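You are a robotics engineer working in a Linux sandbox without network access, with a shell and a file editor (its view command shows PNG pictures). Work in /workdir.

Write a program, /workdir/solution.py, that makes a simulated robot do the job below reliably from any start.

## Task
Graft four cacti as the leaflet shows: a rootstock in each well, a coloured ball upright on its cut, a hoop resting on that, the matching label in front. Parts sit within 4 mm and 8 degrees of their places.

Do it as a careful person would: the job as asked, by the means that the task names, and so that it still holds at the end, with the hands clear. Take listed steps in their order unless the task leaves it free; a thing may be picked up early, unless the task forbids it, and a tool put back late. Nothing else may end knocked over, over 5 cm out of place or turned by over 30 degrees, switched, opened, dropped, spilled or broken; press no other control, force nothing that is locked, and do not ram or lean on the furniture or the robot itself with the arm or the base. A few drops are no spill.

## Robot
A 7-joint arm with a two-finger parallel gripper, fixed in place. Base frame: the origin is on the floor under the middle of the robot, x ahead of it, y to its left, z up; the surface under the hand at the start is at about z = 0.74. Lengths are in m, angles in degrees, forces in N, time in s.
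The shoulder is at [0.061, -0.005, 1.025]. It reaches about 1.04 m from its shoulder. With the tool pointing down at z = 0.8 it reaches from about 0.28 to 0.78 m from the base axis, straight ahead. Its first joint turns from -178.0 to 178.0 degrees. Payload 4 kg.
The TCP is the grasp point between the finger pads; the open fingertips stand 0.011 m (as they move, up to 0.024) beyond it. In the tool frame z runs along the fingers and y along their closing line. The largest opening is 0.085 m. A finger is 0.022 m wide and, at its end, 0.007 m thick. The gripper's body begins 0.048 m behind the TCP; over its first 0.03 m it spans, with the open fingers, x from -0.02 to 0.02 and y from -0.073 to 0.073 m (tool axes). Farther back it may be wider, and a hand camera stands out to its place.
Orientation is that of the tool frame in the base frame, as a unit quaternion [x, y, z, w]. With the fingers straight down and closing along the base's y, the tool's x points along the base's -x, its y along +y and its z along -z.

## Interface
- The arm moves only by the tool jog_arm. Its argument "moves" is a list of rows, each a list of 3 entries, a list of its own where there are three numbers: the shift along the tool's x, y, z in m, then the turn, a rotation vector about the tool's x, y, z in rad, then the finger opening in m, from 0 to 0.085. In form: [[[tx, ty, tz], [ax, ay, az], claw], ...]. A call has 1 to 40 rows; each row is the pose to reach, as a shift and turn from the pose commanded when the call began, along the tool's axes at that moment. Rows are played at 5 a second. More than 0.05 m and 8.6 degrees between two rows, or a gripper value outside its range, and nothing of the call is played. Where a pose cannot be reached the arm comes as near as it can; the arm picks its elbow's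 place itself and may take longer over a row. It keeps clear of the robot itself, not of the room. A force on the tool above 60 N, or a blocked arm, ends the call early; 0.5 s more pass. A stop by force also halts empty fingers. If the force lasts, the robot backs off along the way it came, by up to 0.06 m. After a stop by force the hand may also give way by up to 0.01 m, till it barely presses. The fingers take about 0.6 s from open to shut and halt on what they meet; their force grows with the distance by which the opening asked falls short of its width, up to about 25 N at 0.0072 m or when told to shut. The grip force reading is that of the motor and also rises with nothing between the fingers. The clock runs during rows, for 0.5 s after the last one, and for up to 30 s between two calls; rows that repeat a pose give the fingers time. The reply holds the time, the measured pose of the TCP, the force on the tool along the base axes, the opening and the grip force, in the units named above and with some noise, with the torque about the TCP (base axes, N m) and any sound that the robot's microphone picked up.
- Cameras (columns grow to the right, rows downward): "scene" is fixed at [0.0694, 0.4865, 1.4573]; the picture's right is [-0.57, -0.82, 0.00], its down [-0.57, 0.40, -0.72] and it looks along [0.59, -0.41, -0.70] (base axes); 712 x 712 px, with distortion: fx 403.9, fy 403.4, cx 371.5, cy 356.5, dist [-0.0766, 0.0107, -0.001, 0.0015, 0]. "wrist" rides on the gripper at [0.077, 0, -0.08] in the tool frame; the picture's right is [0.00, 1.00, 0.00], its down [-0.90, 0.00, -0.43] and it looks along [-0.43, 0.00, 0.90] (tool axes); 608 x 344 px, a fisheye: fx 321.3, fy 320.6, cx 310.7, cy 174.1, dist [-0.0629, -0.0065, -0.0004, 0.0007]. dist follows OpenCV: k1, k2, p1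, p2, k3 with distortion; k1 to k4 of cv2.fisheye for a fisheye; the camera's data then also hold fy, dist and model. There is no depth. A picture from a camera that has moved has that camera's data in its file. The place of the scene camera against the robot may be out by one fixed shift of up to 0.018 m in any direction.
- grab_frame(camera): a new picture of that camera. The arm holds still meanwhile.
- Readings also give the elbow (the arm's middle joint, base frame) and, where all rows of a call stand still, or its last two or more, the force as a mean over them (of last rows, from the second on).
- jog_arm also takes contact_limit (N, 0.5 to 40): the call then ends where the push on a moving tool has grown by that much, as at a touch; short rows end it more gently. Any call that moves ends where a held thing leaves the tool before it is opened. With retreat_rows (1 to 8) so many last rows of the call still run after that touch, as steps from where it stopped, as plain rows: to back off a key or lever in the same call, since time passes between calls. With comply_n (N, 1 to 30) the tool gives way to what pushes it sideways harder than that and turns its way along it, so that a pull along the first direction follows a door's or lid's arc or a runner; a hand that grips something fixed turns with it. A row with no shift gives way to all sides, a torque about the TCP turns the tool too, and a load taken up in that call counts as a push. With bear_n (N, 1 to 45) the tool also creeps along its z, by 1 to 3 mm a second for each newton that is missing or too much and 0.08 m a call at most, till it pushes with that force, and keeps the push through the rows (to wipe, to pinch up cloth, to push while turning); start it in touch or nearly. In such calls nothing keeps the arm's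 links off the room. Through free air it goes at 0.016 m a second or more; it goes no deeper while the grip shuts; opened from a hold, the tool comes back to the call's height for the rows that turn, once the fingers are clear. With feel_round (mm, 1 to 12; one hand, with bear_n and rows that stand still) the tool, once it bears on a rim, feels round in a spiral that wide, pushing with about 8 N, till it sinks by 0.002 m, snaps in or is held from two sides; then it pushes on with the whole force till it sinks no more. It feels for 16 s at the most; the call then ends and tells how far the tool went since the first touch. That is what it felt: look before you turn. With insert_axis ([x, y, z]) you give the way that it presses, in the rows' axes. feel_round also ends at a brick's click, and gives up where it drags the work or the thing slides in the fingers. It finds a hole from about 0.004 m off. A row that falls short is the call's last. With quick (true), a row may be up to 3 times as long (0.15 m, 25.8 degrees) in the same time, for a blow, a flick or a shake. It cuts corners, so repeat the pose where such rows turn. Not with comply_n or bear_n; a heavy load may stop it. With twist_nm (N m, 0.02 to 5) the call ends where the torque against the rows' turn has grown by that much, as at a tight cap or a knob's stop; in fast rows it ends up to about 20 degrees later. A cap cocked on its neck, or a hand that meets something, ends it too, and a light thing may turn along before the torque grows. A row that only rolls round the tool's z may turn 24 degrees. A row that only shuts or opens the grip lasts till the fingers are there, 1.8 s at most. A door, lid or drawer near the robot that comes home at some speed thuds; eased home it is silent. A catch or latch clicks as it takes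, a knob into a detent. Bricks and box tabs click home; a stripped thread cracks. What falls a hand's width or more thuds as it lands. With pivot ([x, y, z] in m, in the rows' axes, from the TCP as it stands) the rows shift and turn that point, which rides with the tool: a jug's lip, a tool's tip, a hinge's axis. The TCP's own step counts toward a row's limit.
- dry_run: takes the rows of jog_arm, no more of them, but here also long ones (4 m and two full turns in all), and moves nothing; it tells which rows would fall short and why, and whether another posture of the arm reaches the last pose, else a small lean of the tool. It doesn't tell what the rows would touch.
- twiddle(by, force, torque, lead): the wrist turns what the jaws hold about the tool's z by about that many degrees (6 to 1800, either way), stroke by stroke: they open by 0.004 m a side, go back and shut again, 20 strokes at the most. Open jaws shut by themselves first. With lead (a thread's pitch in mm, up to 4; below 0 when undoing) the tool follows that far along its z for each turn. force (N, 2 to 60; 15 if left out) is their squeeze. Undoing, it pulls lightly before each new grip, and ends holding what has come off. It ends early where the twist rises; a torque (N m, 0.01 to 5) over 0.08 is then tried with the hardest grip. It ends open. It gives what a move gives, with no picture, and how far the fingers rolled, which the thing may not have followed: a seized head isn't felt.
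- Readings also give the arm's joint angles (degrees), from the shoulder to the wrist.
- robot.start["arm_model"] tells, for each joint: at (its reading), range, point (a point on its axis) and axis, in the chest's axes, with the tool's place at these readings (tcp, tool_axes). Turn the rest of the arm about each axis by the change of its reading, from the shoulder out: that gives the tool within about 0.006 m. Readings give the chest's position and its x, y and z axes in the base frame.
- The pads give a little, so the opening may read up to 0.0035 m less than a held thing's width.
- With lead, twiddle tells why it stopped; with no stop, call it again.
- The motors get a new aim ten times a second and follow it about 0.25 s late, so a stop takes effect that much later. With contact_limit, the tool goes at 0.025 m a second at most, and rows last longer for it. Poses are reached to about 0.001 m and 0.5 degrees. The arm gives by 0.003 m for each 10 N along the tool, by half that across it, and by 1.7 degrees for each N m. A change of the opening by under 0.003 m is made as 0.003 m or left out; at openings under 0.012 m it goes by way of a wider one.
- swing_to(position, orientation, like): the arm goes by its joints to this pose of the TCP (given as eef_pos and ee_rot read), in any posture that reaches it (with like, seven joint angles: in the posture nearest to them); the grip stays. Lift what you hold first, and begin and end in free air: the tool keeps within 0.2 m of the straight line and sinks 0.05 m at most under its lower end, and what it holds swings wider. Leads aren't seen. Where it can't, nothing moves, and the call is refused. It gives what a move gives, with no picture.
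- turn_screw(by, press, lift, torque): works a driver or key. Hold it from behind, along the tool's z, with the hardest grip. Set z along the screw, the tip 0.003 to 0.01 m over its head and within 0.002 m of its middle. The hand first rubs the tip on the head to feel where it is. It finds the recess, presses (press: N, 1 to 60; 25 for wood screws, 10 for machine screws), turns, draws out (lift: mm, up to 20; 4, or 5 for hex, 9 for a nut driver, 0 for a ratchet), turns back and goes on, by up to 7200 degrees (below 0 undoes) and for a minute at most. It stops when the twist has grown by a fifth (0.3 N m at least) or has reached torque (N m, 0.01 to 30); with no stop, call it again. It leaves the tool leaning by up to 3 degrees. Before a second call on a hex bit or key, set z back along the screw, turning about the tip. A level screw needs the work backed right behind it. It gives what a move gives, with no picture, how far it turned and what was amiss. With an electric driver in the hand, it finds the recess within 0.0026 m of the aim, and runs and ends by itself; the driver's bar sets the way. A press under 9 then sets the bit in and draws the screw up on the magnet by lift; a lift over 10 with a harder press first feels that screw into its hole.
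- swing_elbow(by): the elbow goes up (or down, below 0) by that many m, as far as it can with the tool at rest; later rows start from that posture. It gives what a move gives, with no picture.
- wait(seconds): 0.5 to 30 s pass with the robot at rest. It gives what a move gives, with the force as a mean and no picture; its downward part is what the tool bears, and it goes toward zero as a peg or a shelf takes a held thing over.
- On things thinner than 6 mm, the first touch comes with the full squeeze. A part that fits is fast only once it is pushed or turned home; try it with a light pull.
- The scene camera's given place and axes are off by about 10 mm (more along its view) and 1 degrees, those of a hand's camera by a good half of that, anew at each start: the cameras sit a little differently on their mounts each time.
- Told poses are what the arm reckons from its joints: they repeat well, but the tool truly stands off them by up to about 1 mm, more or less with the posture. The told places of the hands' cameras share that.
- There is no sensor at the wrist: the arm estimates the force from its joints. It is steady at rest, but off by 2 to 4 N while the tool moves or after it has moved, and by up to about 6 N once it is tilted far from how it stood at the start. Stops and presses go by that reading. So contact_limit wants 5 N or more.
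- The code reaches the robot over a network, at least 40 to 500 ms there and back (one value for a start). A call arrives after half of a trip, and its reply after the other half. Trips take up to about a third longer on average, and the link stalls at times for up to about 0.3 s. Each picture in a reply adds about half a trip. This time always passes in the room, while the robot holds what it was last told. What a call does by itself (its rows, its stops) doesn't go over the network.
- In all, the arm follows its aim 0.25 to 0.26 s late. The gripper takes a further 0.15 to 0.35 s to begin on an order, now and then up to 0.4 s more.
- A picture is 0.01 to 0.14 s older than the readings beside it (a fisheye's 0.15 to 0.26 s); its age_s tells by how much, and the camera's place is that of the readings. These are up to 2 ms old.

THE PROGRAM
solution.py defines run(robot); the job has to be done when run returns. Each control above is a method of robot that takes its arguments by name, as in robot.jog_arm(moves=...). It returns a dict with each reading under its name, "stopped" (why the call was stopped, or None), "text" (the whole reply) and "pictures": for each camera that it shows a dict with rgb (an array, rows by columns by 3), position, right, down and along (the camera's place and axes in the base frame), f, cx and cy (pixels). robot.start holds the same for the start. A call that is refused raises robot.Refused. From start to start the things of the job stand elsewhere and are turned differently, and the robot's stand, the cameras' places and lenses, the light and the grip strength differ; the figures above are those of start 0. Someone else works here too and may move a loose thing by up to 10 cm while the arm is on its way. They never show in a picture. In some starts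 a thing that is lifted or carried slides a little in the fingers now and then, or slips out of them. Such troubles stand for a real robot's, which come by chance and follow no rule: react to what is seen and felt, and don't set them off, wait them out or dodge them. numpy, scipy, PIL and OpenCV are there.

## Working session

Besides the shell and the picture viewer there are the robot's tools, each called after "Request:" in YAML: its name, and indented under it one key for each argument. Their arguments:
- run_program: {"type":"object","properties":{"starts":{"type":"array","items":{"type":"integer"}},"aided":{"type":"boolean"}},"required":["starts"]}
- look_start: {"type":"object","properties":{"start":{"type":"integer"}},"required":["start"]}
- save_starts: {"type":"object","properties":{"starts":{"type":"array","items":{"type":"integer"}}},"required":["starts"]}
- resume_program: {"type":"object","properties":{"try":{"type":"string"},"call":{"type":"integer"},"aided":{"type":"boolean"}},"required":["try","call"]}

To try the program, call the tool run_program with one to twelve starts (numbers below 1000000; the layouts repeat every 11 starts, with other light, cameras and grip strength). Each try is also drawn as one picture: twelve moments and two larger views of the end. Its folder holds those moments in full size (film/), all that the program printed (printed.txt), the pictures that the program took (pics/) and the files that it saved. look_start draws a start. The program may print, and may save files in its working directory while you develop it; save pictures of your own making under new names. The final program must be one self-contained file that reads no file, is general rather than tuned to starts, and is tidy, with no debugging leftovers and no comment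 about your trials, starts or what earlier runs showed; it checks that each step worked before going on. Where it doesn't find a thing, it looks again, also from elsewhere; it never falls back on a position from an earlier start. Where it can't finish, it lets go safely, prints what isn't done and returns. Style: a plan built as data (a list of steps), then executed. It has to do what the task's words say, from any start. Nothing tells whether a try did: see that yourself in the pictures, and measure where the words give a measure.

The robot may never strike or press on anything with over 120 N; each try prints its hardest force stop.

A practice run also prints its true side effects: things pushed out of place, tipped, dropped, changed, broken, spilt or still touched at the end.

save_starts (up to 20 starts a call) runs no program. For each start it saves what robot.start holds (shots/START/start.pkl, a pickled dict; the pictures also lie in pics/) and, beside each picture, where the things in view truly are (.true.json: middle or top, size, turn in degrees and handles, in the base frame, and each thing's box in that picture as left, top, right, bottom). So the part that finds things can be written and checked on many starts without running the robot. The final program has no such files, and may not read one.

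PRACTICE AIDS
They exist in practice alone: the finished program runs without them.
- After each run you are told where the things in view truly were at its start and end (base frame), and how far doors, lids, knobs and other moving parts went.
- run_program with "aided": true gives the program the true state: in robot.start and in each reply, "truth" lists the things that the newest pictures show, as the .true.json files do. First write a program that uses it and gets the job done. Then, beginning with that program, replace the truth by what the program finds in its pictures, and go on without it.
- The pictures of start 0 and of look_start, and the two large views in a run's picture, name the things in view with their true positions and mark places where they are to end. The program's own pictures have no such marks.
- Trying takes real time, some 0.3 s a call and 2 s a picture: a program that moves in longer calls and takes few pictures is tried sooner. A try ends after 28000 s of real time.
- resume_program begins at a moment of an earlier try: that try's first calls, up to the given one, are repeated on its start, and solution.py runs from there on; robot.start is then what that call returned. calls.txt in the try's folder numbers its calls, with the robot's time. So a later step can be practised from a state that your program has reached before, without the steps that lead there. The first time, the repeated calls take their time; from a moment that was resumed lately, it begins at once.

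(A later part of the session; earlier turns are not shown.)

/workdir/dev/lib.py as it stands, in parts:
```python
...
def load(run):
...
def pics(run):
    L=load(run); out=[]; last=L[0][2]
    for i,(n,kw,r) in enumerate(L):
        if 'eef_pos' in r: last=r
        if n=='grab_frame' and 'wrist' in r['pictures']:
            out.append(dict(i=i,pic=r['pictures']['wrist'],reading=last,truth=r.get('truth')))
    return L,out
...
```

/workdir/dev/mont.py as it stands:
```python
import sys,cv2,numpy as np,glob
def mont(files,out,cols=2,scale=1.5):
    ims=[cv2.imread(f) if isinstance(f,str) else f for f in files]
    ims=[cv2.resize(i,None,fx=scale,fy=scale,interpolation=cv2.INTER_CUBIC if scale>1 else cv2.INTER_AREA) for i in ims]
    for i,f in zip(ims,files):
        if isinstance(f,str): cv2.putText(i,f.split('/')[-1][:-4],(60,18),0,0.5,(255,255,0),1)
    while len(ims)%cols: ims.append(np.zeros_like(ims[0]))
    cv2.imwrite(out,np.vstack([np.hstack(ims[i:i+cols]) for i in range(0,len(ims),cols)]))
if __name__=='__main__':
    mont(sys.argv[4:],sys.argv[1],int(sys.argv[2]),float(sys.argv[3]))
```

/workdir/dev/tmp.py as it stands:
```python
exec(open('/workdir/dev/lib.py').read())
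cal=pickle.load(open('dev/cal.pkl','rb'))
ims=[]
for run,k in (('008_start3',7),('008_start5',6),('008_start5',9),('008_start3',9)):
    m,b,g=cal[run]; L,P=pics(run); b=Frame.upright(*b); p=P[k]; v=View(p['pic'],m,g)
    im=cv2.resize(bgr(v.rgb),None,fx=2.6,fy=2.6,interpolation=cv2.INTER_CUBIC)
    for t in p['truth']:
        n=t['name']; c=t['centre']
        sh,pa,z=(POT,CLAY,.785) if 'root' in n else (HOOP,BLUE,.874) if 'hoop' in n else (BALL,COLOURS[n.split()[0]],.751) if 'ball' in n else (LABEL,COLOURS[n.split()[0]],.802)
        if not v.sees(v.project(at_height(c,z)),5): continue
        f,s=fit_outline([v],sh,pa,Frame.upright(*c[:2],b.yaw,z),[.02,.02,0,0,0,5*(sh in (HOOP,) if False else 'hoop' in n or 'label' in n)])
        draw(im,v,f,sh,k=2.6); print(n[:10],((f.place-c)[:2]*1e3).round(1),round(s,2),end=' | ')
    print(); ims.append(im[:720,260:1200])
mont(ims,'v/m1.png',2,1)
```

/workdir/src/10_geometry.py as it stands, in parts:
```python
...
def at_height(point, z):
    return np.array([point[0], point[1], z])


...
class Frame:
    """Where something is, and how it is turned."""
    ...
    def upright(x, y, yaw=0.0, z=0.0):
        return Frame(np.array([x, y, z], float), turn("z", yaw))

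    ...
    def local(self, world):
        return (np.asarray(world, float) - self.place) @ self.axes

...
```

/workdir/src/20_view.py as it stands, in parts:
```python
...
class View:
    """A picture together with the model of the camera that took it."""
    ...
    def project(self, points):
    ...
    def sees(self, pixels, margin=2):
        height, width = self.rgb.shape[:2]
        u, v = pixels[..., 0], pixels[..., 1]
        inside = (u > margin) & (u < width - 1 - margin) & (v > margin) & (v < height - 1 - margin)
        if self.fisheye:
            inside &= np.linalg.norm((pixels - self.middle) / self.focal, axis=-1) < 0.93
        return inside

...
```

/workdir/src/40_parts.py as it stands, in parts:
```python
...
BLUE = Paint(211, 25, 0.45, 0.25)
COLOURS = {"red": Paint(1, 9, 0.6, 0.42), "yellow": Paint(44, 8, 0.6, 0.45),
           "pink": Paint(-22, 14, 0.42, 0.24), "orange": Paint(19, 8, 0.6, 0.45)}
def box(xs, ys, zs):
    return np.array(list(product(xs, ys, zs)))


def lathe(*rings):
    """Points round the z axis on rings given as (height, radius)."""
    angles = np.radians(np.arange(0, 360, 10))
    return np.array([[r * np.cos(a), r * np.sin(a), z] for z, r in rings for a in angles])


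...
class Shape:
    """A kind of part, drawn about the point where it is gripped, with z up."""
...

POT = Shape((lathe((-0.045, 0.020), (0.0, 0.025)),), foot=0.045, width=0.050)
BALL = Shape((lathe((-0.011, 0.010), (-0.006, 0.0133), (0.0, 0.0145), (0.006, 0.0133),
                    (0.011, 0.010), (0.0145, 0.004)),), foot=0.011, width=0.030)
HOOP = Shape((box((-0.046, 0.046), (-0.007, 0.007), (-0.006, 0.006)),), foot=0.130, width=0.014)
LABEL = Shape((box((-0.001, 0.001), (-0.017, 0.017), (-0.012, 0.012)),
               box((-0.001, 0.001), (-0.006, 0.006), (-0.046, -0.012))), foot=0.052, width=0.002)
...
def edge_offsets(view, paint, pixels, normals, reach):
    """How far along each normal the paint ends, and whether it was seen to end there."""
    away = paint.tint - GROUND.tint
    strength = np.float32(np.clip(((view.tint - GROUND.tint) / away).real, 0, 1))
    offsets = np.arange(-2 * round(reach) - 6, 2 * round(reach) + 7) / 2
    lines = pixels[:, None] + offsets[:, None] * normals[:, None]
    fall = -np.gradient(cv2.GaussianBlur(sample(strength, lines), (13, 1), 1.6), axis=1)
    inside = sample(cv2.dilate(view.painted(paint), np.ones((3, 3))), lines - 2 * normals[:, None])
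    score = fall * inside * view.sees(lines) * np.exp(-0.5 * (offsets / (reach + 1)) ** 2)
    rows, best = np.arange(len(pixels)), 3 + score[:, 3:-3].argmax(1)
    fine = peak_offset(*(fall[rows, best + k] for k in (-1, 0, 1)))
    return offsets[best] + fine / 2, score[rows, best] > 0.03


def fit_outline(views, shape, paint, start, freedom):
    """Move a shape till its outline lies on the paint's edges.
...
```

View /workdir/v/m1.png

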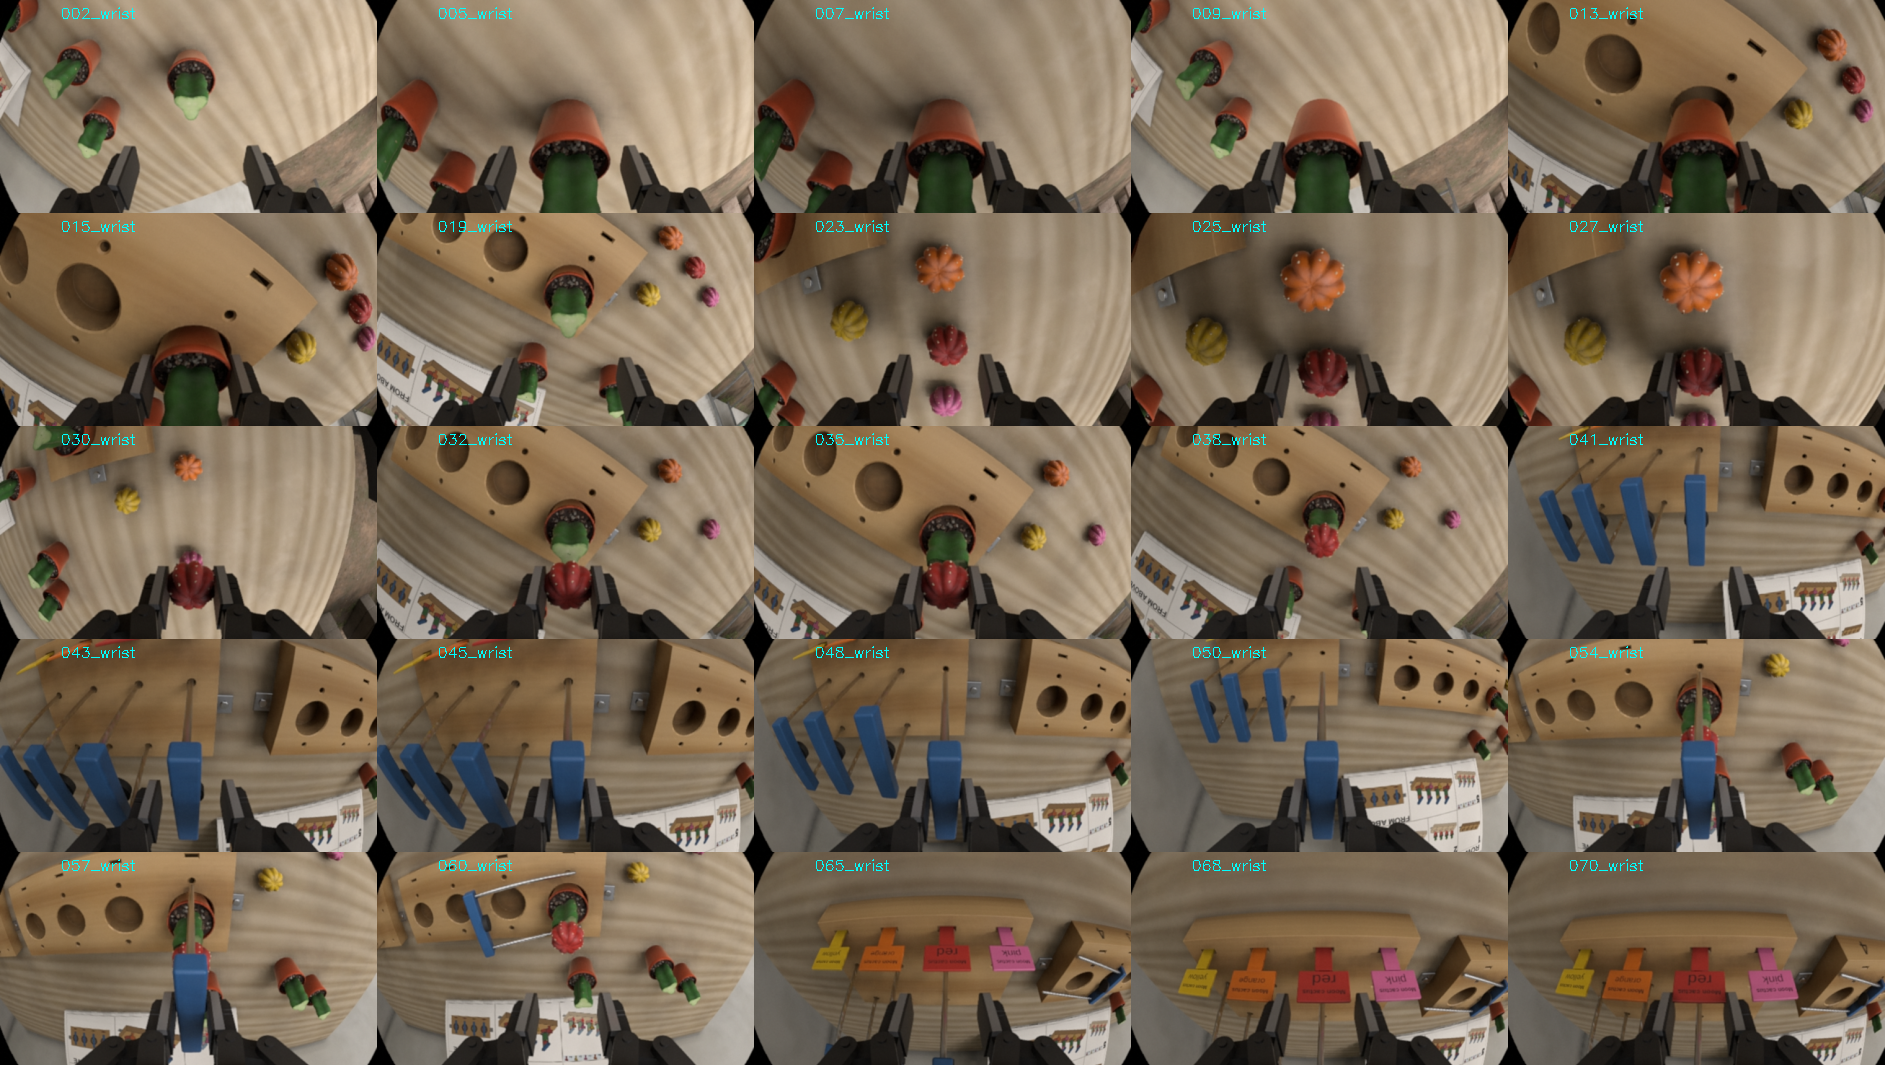

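```bash
cd /workdir && sed -i "s/        n=t\['name'\]; c=t\['centre'\]/        n=t['name']; c=t['centre']\n        if 'leaf' in n: continue/; s/; print(n\[:10\].*//" dev/tmp.py && python3 dev/tmp.py && python3 - <<'E'
exec(open('/workdir/dev/lib.py').read())
for s in range(11):
    T=json.load(open('shots/%d/pics/000_scene.true.json'%s))
    T=T if isinstance(T,list) else T.get('things',T)
    print(s,[(t['centre'],t['size'],t['yaw'],t['tilt']) for t in T if 'leaf' in t['name']])
E
```

```text
0 []
1 []
2 []
3 []
4 []
5 []
6 []
7 []
8 []
9 []
10 []
```

View /workdir/v/m1.png

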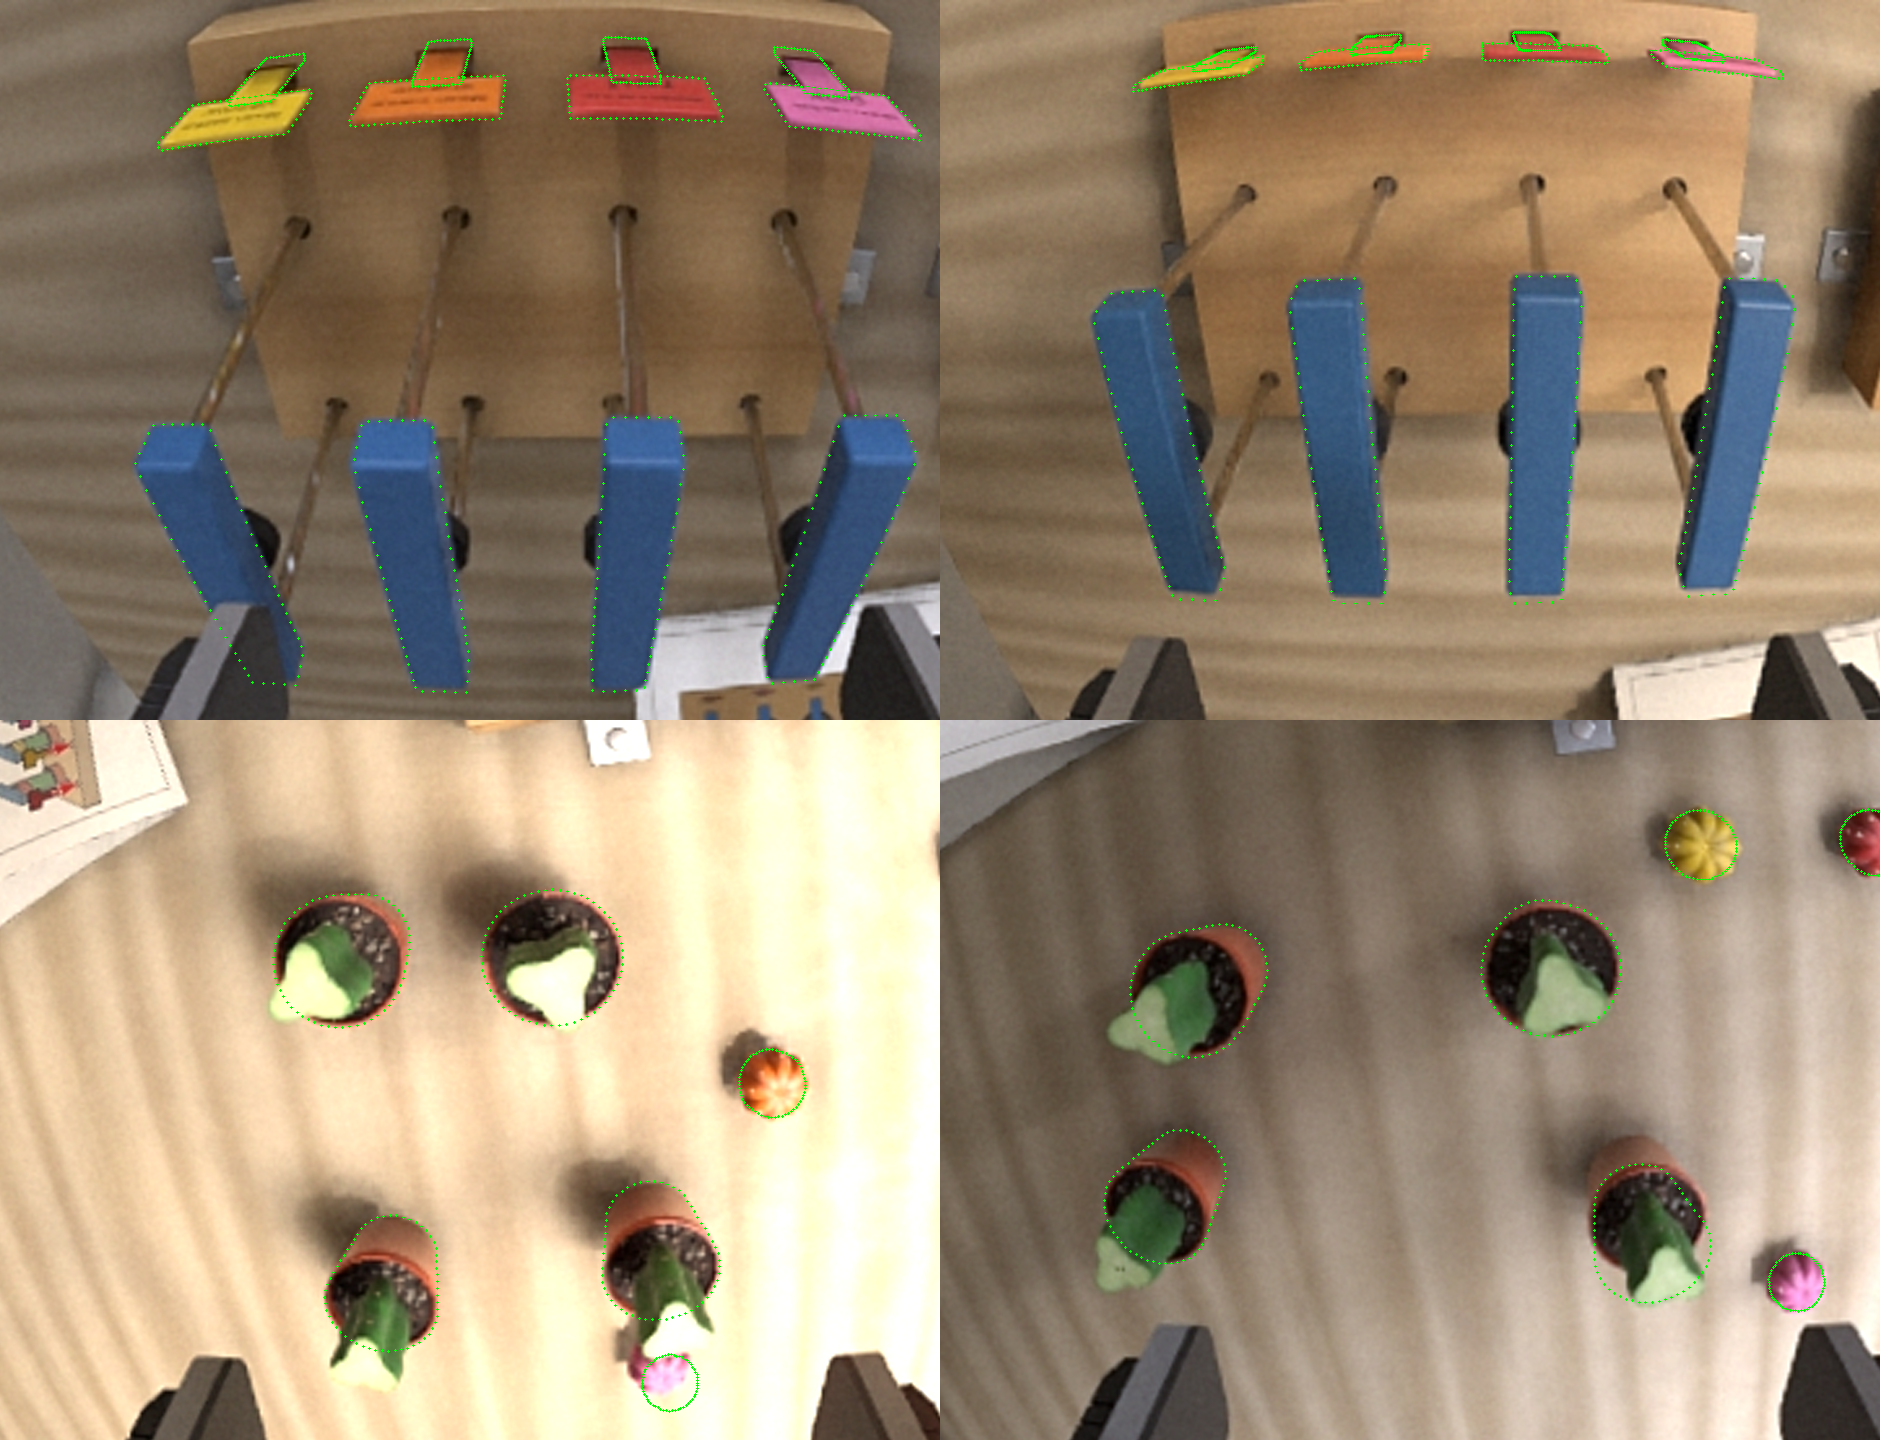

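```bash
cd /workdir && python3 - <<'E'
exec(open('/workdir/dev/lib.py').read())
cal=pickle.load(open('dev/cal.pkl','rb'))
for run,(m,b,g) in cal.items():
    L,P=pics(run); b=Frame.upright(*b)
    T=[t for p in P for t in p['truth'] if 'leaf' in t['name']]+[t for t in L[0][2].get('truth',[]) if 'leaf' in t['name']]
    pots={tuple(t['centre']) for p in P+[L[0][2]] for t in p['truth'] if 'root' in t['name']}
    print(run[9:],(b.local(T[0]['centre']).round(3),T[0]['size'],round(T[0]['yaw']-b.yaw),T[0]['tilt'],T[0]['foot_top_z']) if T else None,*[b.local(p)[:2].round(2) for p in pots])
E
```

```text
1 (array([ 0.315, -0.058,  0.873]), [0.42, 0.193, 0.265], -83, 0, [0.74, 1.005]) [0.1 0.3] [-0.    0.24] [0.1  0.17] [0.19 0.24]
2 None [0.03 0.34] [0.02 0.26] [0.13 0.36] [0.16 0.26]
3 None [0.16 0.25] [0.03 0.27] [0.   0.38] [0.21 0.34]
4 None [0.12 0.29] [0.13 0.18] [0.01 0.4 ] [0.03 0.25]
5 (array([ 0.309, -0.028,  0.873]), [0.42, 0.193, 0.265], -80, 0, [0.74, 1.005]) [0.02 0.39] [0.04 0.26] [0.12 0.24] [0.14 0.39]
7 None [0.15 0.37] [0.02 0.38] [0.14 0.27] [0.01 0.24]
8 (array([0.31 , 0.117, 0.873]), [0.42, 0.193, 0.265], -96, 0, [0.74, 1.005]) [0.01 0.24] [0.11 0.18] [0.03 0.34] [0.11 0.37]
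9 (array([ 0.257, -0.108,  0.873]), [0.42, 0.193, 0.265], -89, 0, [0.74, 1.005]) [0.22 0.28] [0.1  0.25] [0.   0.32] [0.15 0.16]
10 None [0.02 0.38] [0.12 0.18] [0.1  0.31] [0.02 0.23]
17 None [0.03 0.34] [0.1  0.19] [0.15 0.38] [0.   0.25]
```

```bash
cd /workdir && python3 - <<'E'
s=open('src/40_parts.py').read()
s=s.replace("POT = Shape((lathe((-0.045, 0.020), (0.0, 0.025)),), foot","POT = Shape((lathe((-0.045, 0.020), (0.0, 0.0247)), lathe((0.0, 0.0247))),\n            foot")
s=s.replace(".real, 0, 1))",".real, -0.5, 1))")
s=s.replace("box((-0.046, 0.046), (-0.007, 0.007), (-0.006, 0.006))","box((-0.0457, 0.0457), (-0.0069, 0.0069), (-0.0054, 0.0054))")
open('src/40_parts.py','w').write(s)
E
cat > dev/tmp.py <<'E'
exec(open('/workdir/dev/lib.py').read())
cal=pickle.load(open('dev/cal.pkl','rb'))
for run,(m,b,g) in cal.items():
    L,P=pics(run); b=Frame.upright(*b)
    if len(P)<8: continue
    V=[View(P[k]['pic'],m,g) for k in (6,7)]; o=[]
    for name,sh,z in (('hoop',HOOP,.874),('label',LABEL,.802)):
      for vs,fz in ((V[:1],0),(V[1:],0),(V,.01)):
        E=[]
        for t in P[6]['truth']:
            if name in t['name']:
                f,s=fit_outline(vs,sh,COLOURS.get(t['name'].split()[0],BLUE),Frame.upright(*t['centre'][:2],b.yaw,z),[.02,.02,fz,0,0,5])
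                E.append((f.place-at_height(t['centre'],z))@b.axes*1e3)
        o.append(np.mean(E,0).round(1)[:3 if fz else 2])
    print(run[9:],*o,P[7]['pic']['age_s'])
E
python3 dev/tmp.py; cat runs/008_start3/moves.txt | sed -n 11,14p | cut -c1-150
```

```text
1 [-1.1 -1.4] [-2.8 -1.7] [ 0.5 -1.6 -3.3] [0.4 1.1] [0.2 0.9] [ 0.6  0.8 -1.5] 0.219
2 [-1.  -2.1] [-2.8 -2.7] [-0.4 -2.2 -2.4] [ 0.8 -0.5] [ 0.1 -0.7] [ 1.1 -0.9 -3. ] 0.195
3 [-1.5 -1.9] [-3.6 -2.3] [ 0.1 -2.1 -3.4] [-0.2  0.8] [-1.   0.7] [ 0.3  0.5 -3.7] 0.243
5 [-1.4 -1.8] [-3.4 -1.7] [ 0.3 -2.2 -3.7] [-0.2  0.1] [-1.1 -0.1] [ 0.2 -0.2 -3.6] 0.195
7 [-0.2 -3.1] [-4.2 -2.7] [ 3.8 -3.5 -7.2] [ 0.9 -0.9] [-0.8 -0.4] [ 1.8 -0.6 -6.4] 0.164
8 [-0.6 -1.5] [-2.4 -1.6] [ 0.8 -1.7 -3.3] [-0.   0.1] [-0.5 -0. ] [ 0.3 -0.  -2.8] 0.22
9 [-0. -1.] [-1.  -1.6] [ 0.9 -1.2 -2. ] [ 1.4 -0.4] [ 1.  -0.1] [ 1.2 -0.  -1.1] 0.2
10 [-0.3 -1.5] [-1.6 -1. ] [ 1.7 -1.9 -3.9] [0.9 0.2] [0.2 0.6] [ 1.3  0.  -3.5] 0.196
17 [ 0.3 -0.2] [-1.2  0.2] [ 1.3 -0.6 -2.3] [1.6 0.4] [1.7 0.8] [ 1.7  0.8 -0.6] 0.223
20 jog_arm 52.2 [0.6835, 0.1419, 1.0] [9.3, 51.2, -12.1, 36.0, 9.4, 93.3, -127.7] [0.4, 1.6, 0.8] 0.0851 0.1  
22 jog_arm 54.4 [0.5394, 0.1914, 0.9506] [10.4, 33.9, -19.4, 79.8, 11.8, 68.0, -122.3] [1.0, -0.1, -1.2] 0.0851 0.1  
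24 jog_arm 56.1 [0.5404, 0.1909, 0.9494] [10.2, 34.4, -19.4, 79.0, 11.5, 68.8, -122.0] [0.9, -0.4, -0.3] 0.0307 0.1  
25 jog_arm 57.0 [0.5403, 0.1918, 0.9496] [10.3, 34.5, -19.4, 78.9, 11.5, 68.9, -122.0] [1.3, -0.3, -0.7] 0.0307 0.0  
```

```bash
cd /workdir && cat > dev/tmp.py <<'E'
exec(open('/workdir/dev/lib.py').read())
cal=pickle.load(open('dev/cal.pkl','rb'))
R={}
for run,(m,b,g) in cal.items():
    L,P=pics(run); b=Frame.upright(*b)
    for k,p in enumerate(P[:11]):
        v=View(p['pic'],m,g)
        for t in p['truth']:
            n=t['name']; c=t['centre']
            if 'leaf' in n: continue
            sh,pa,z=(POT,CLAY,.785) if 'root' in n else (HOOP,BLUE,.874) if 'hoop' in n else (BALL,COLOURS[n.split()[0]],.751) if 'ball' in n else (LABEL,COLOURS[n.split()[0]],.802)
            px=v.project(at_height(c,z))
            if not v.sees(px,15) or px[1]>230 or np.linalg.norm(v.place-c)>.42: continue
            f,s=fit_outline([v],sh,pa,Frame.upright(*c[:2],b.yaw,z),[.02,.02,0,0,0,5*('hoop' in n or 'label' in n)])
            if s<.45: continue
            d=f.place-v.place
            R.setdefault(n.split()[-1],[]).append([*((f.place-c)@b.axes)[:2]*1e3,*(d@b.axes)[:2]/-d[2]])
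for n,r in R.items():
    r=np.array(r); A=np.zeros((len(r),2,3)); A[:,0,0]=A[:,1,1]=1; A[:,:,2]=r[:,2:]
    x=least_squares(lambda x:(A@x-r[:,:2]).ravel(),np.zeros(3),loss='soft_l1').x
    print(n,len(r),'offset x,y, slope',x.round(2),'resid',(A@x-r[:,:2]).std(0).round(2))
E
python3 dev/tmp.py
```

```text
hoop 83 offset x,y, slope [ 1.15 -1.73 -2.9 ] resid [1.59 1.01]
rootstock 95 offset x,y, slope [-0.27 -0.66 -2.37] resid [1.55 1.69]
ball 102 offset x,y, slope [ 0.17  0.6  -0.87] resid [1.33 1.58]
label 54 offset x,y, slope [ 0.49  0.2  -1.57] resid [1.   1.13]
```

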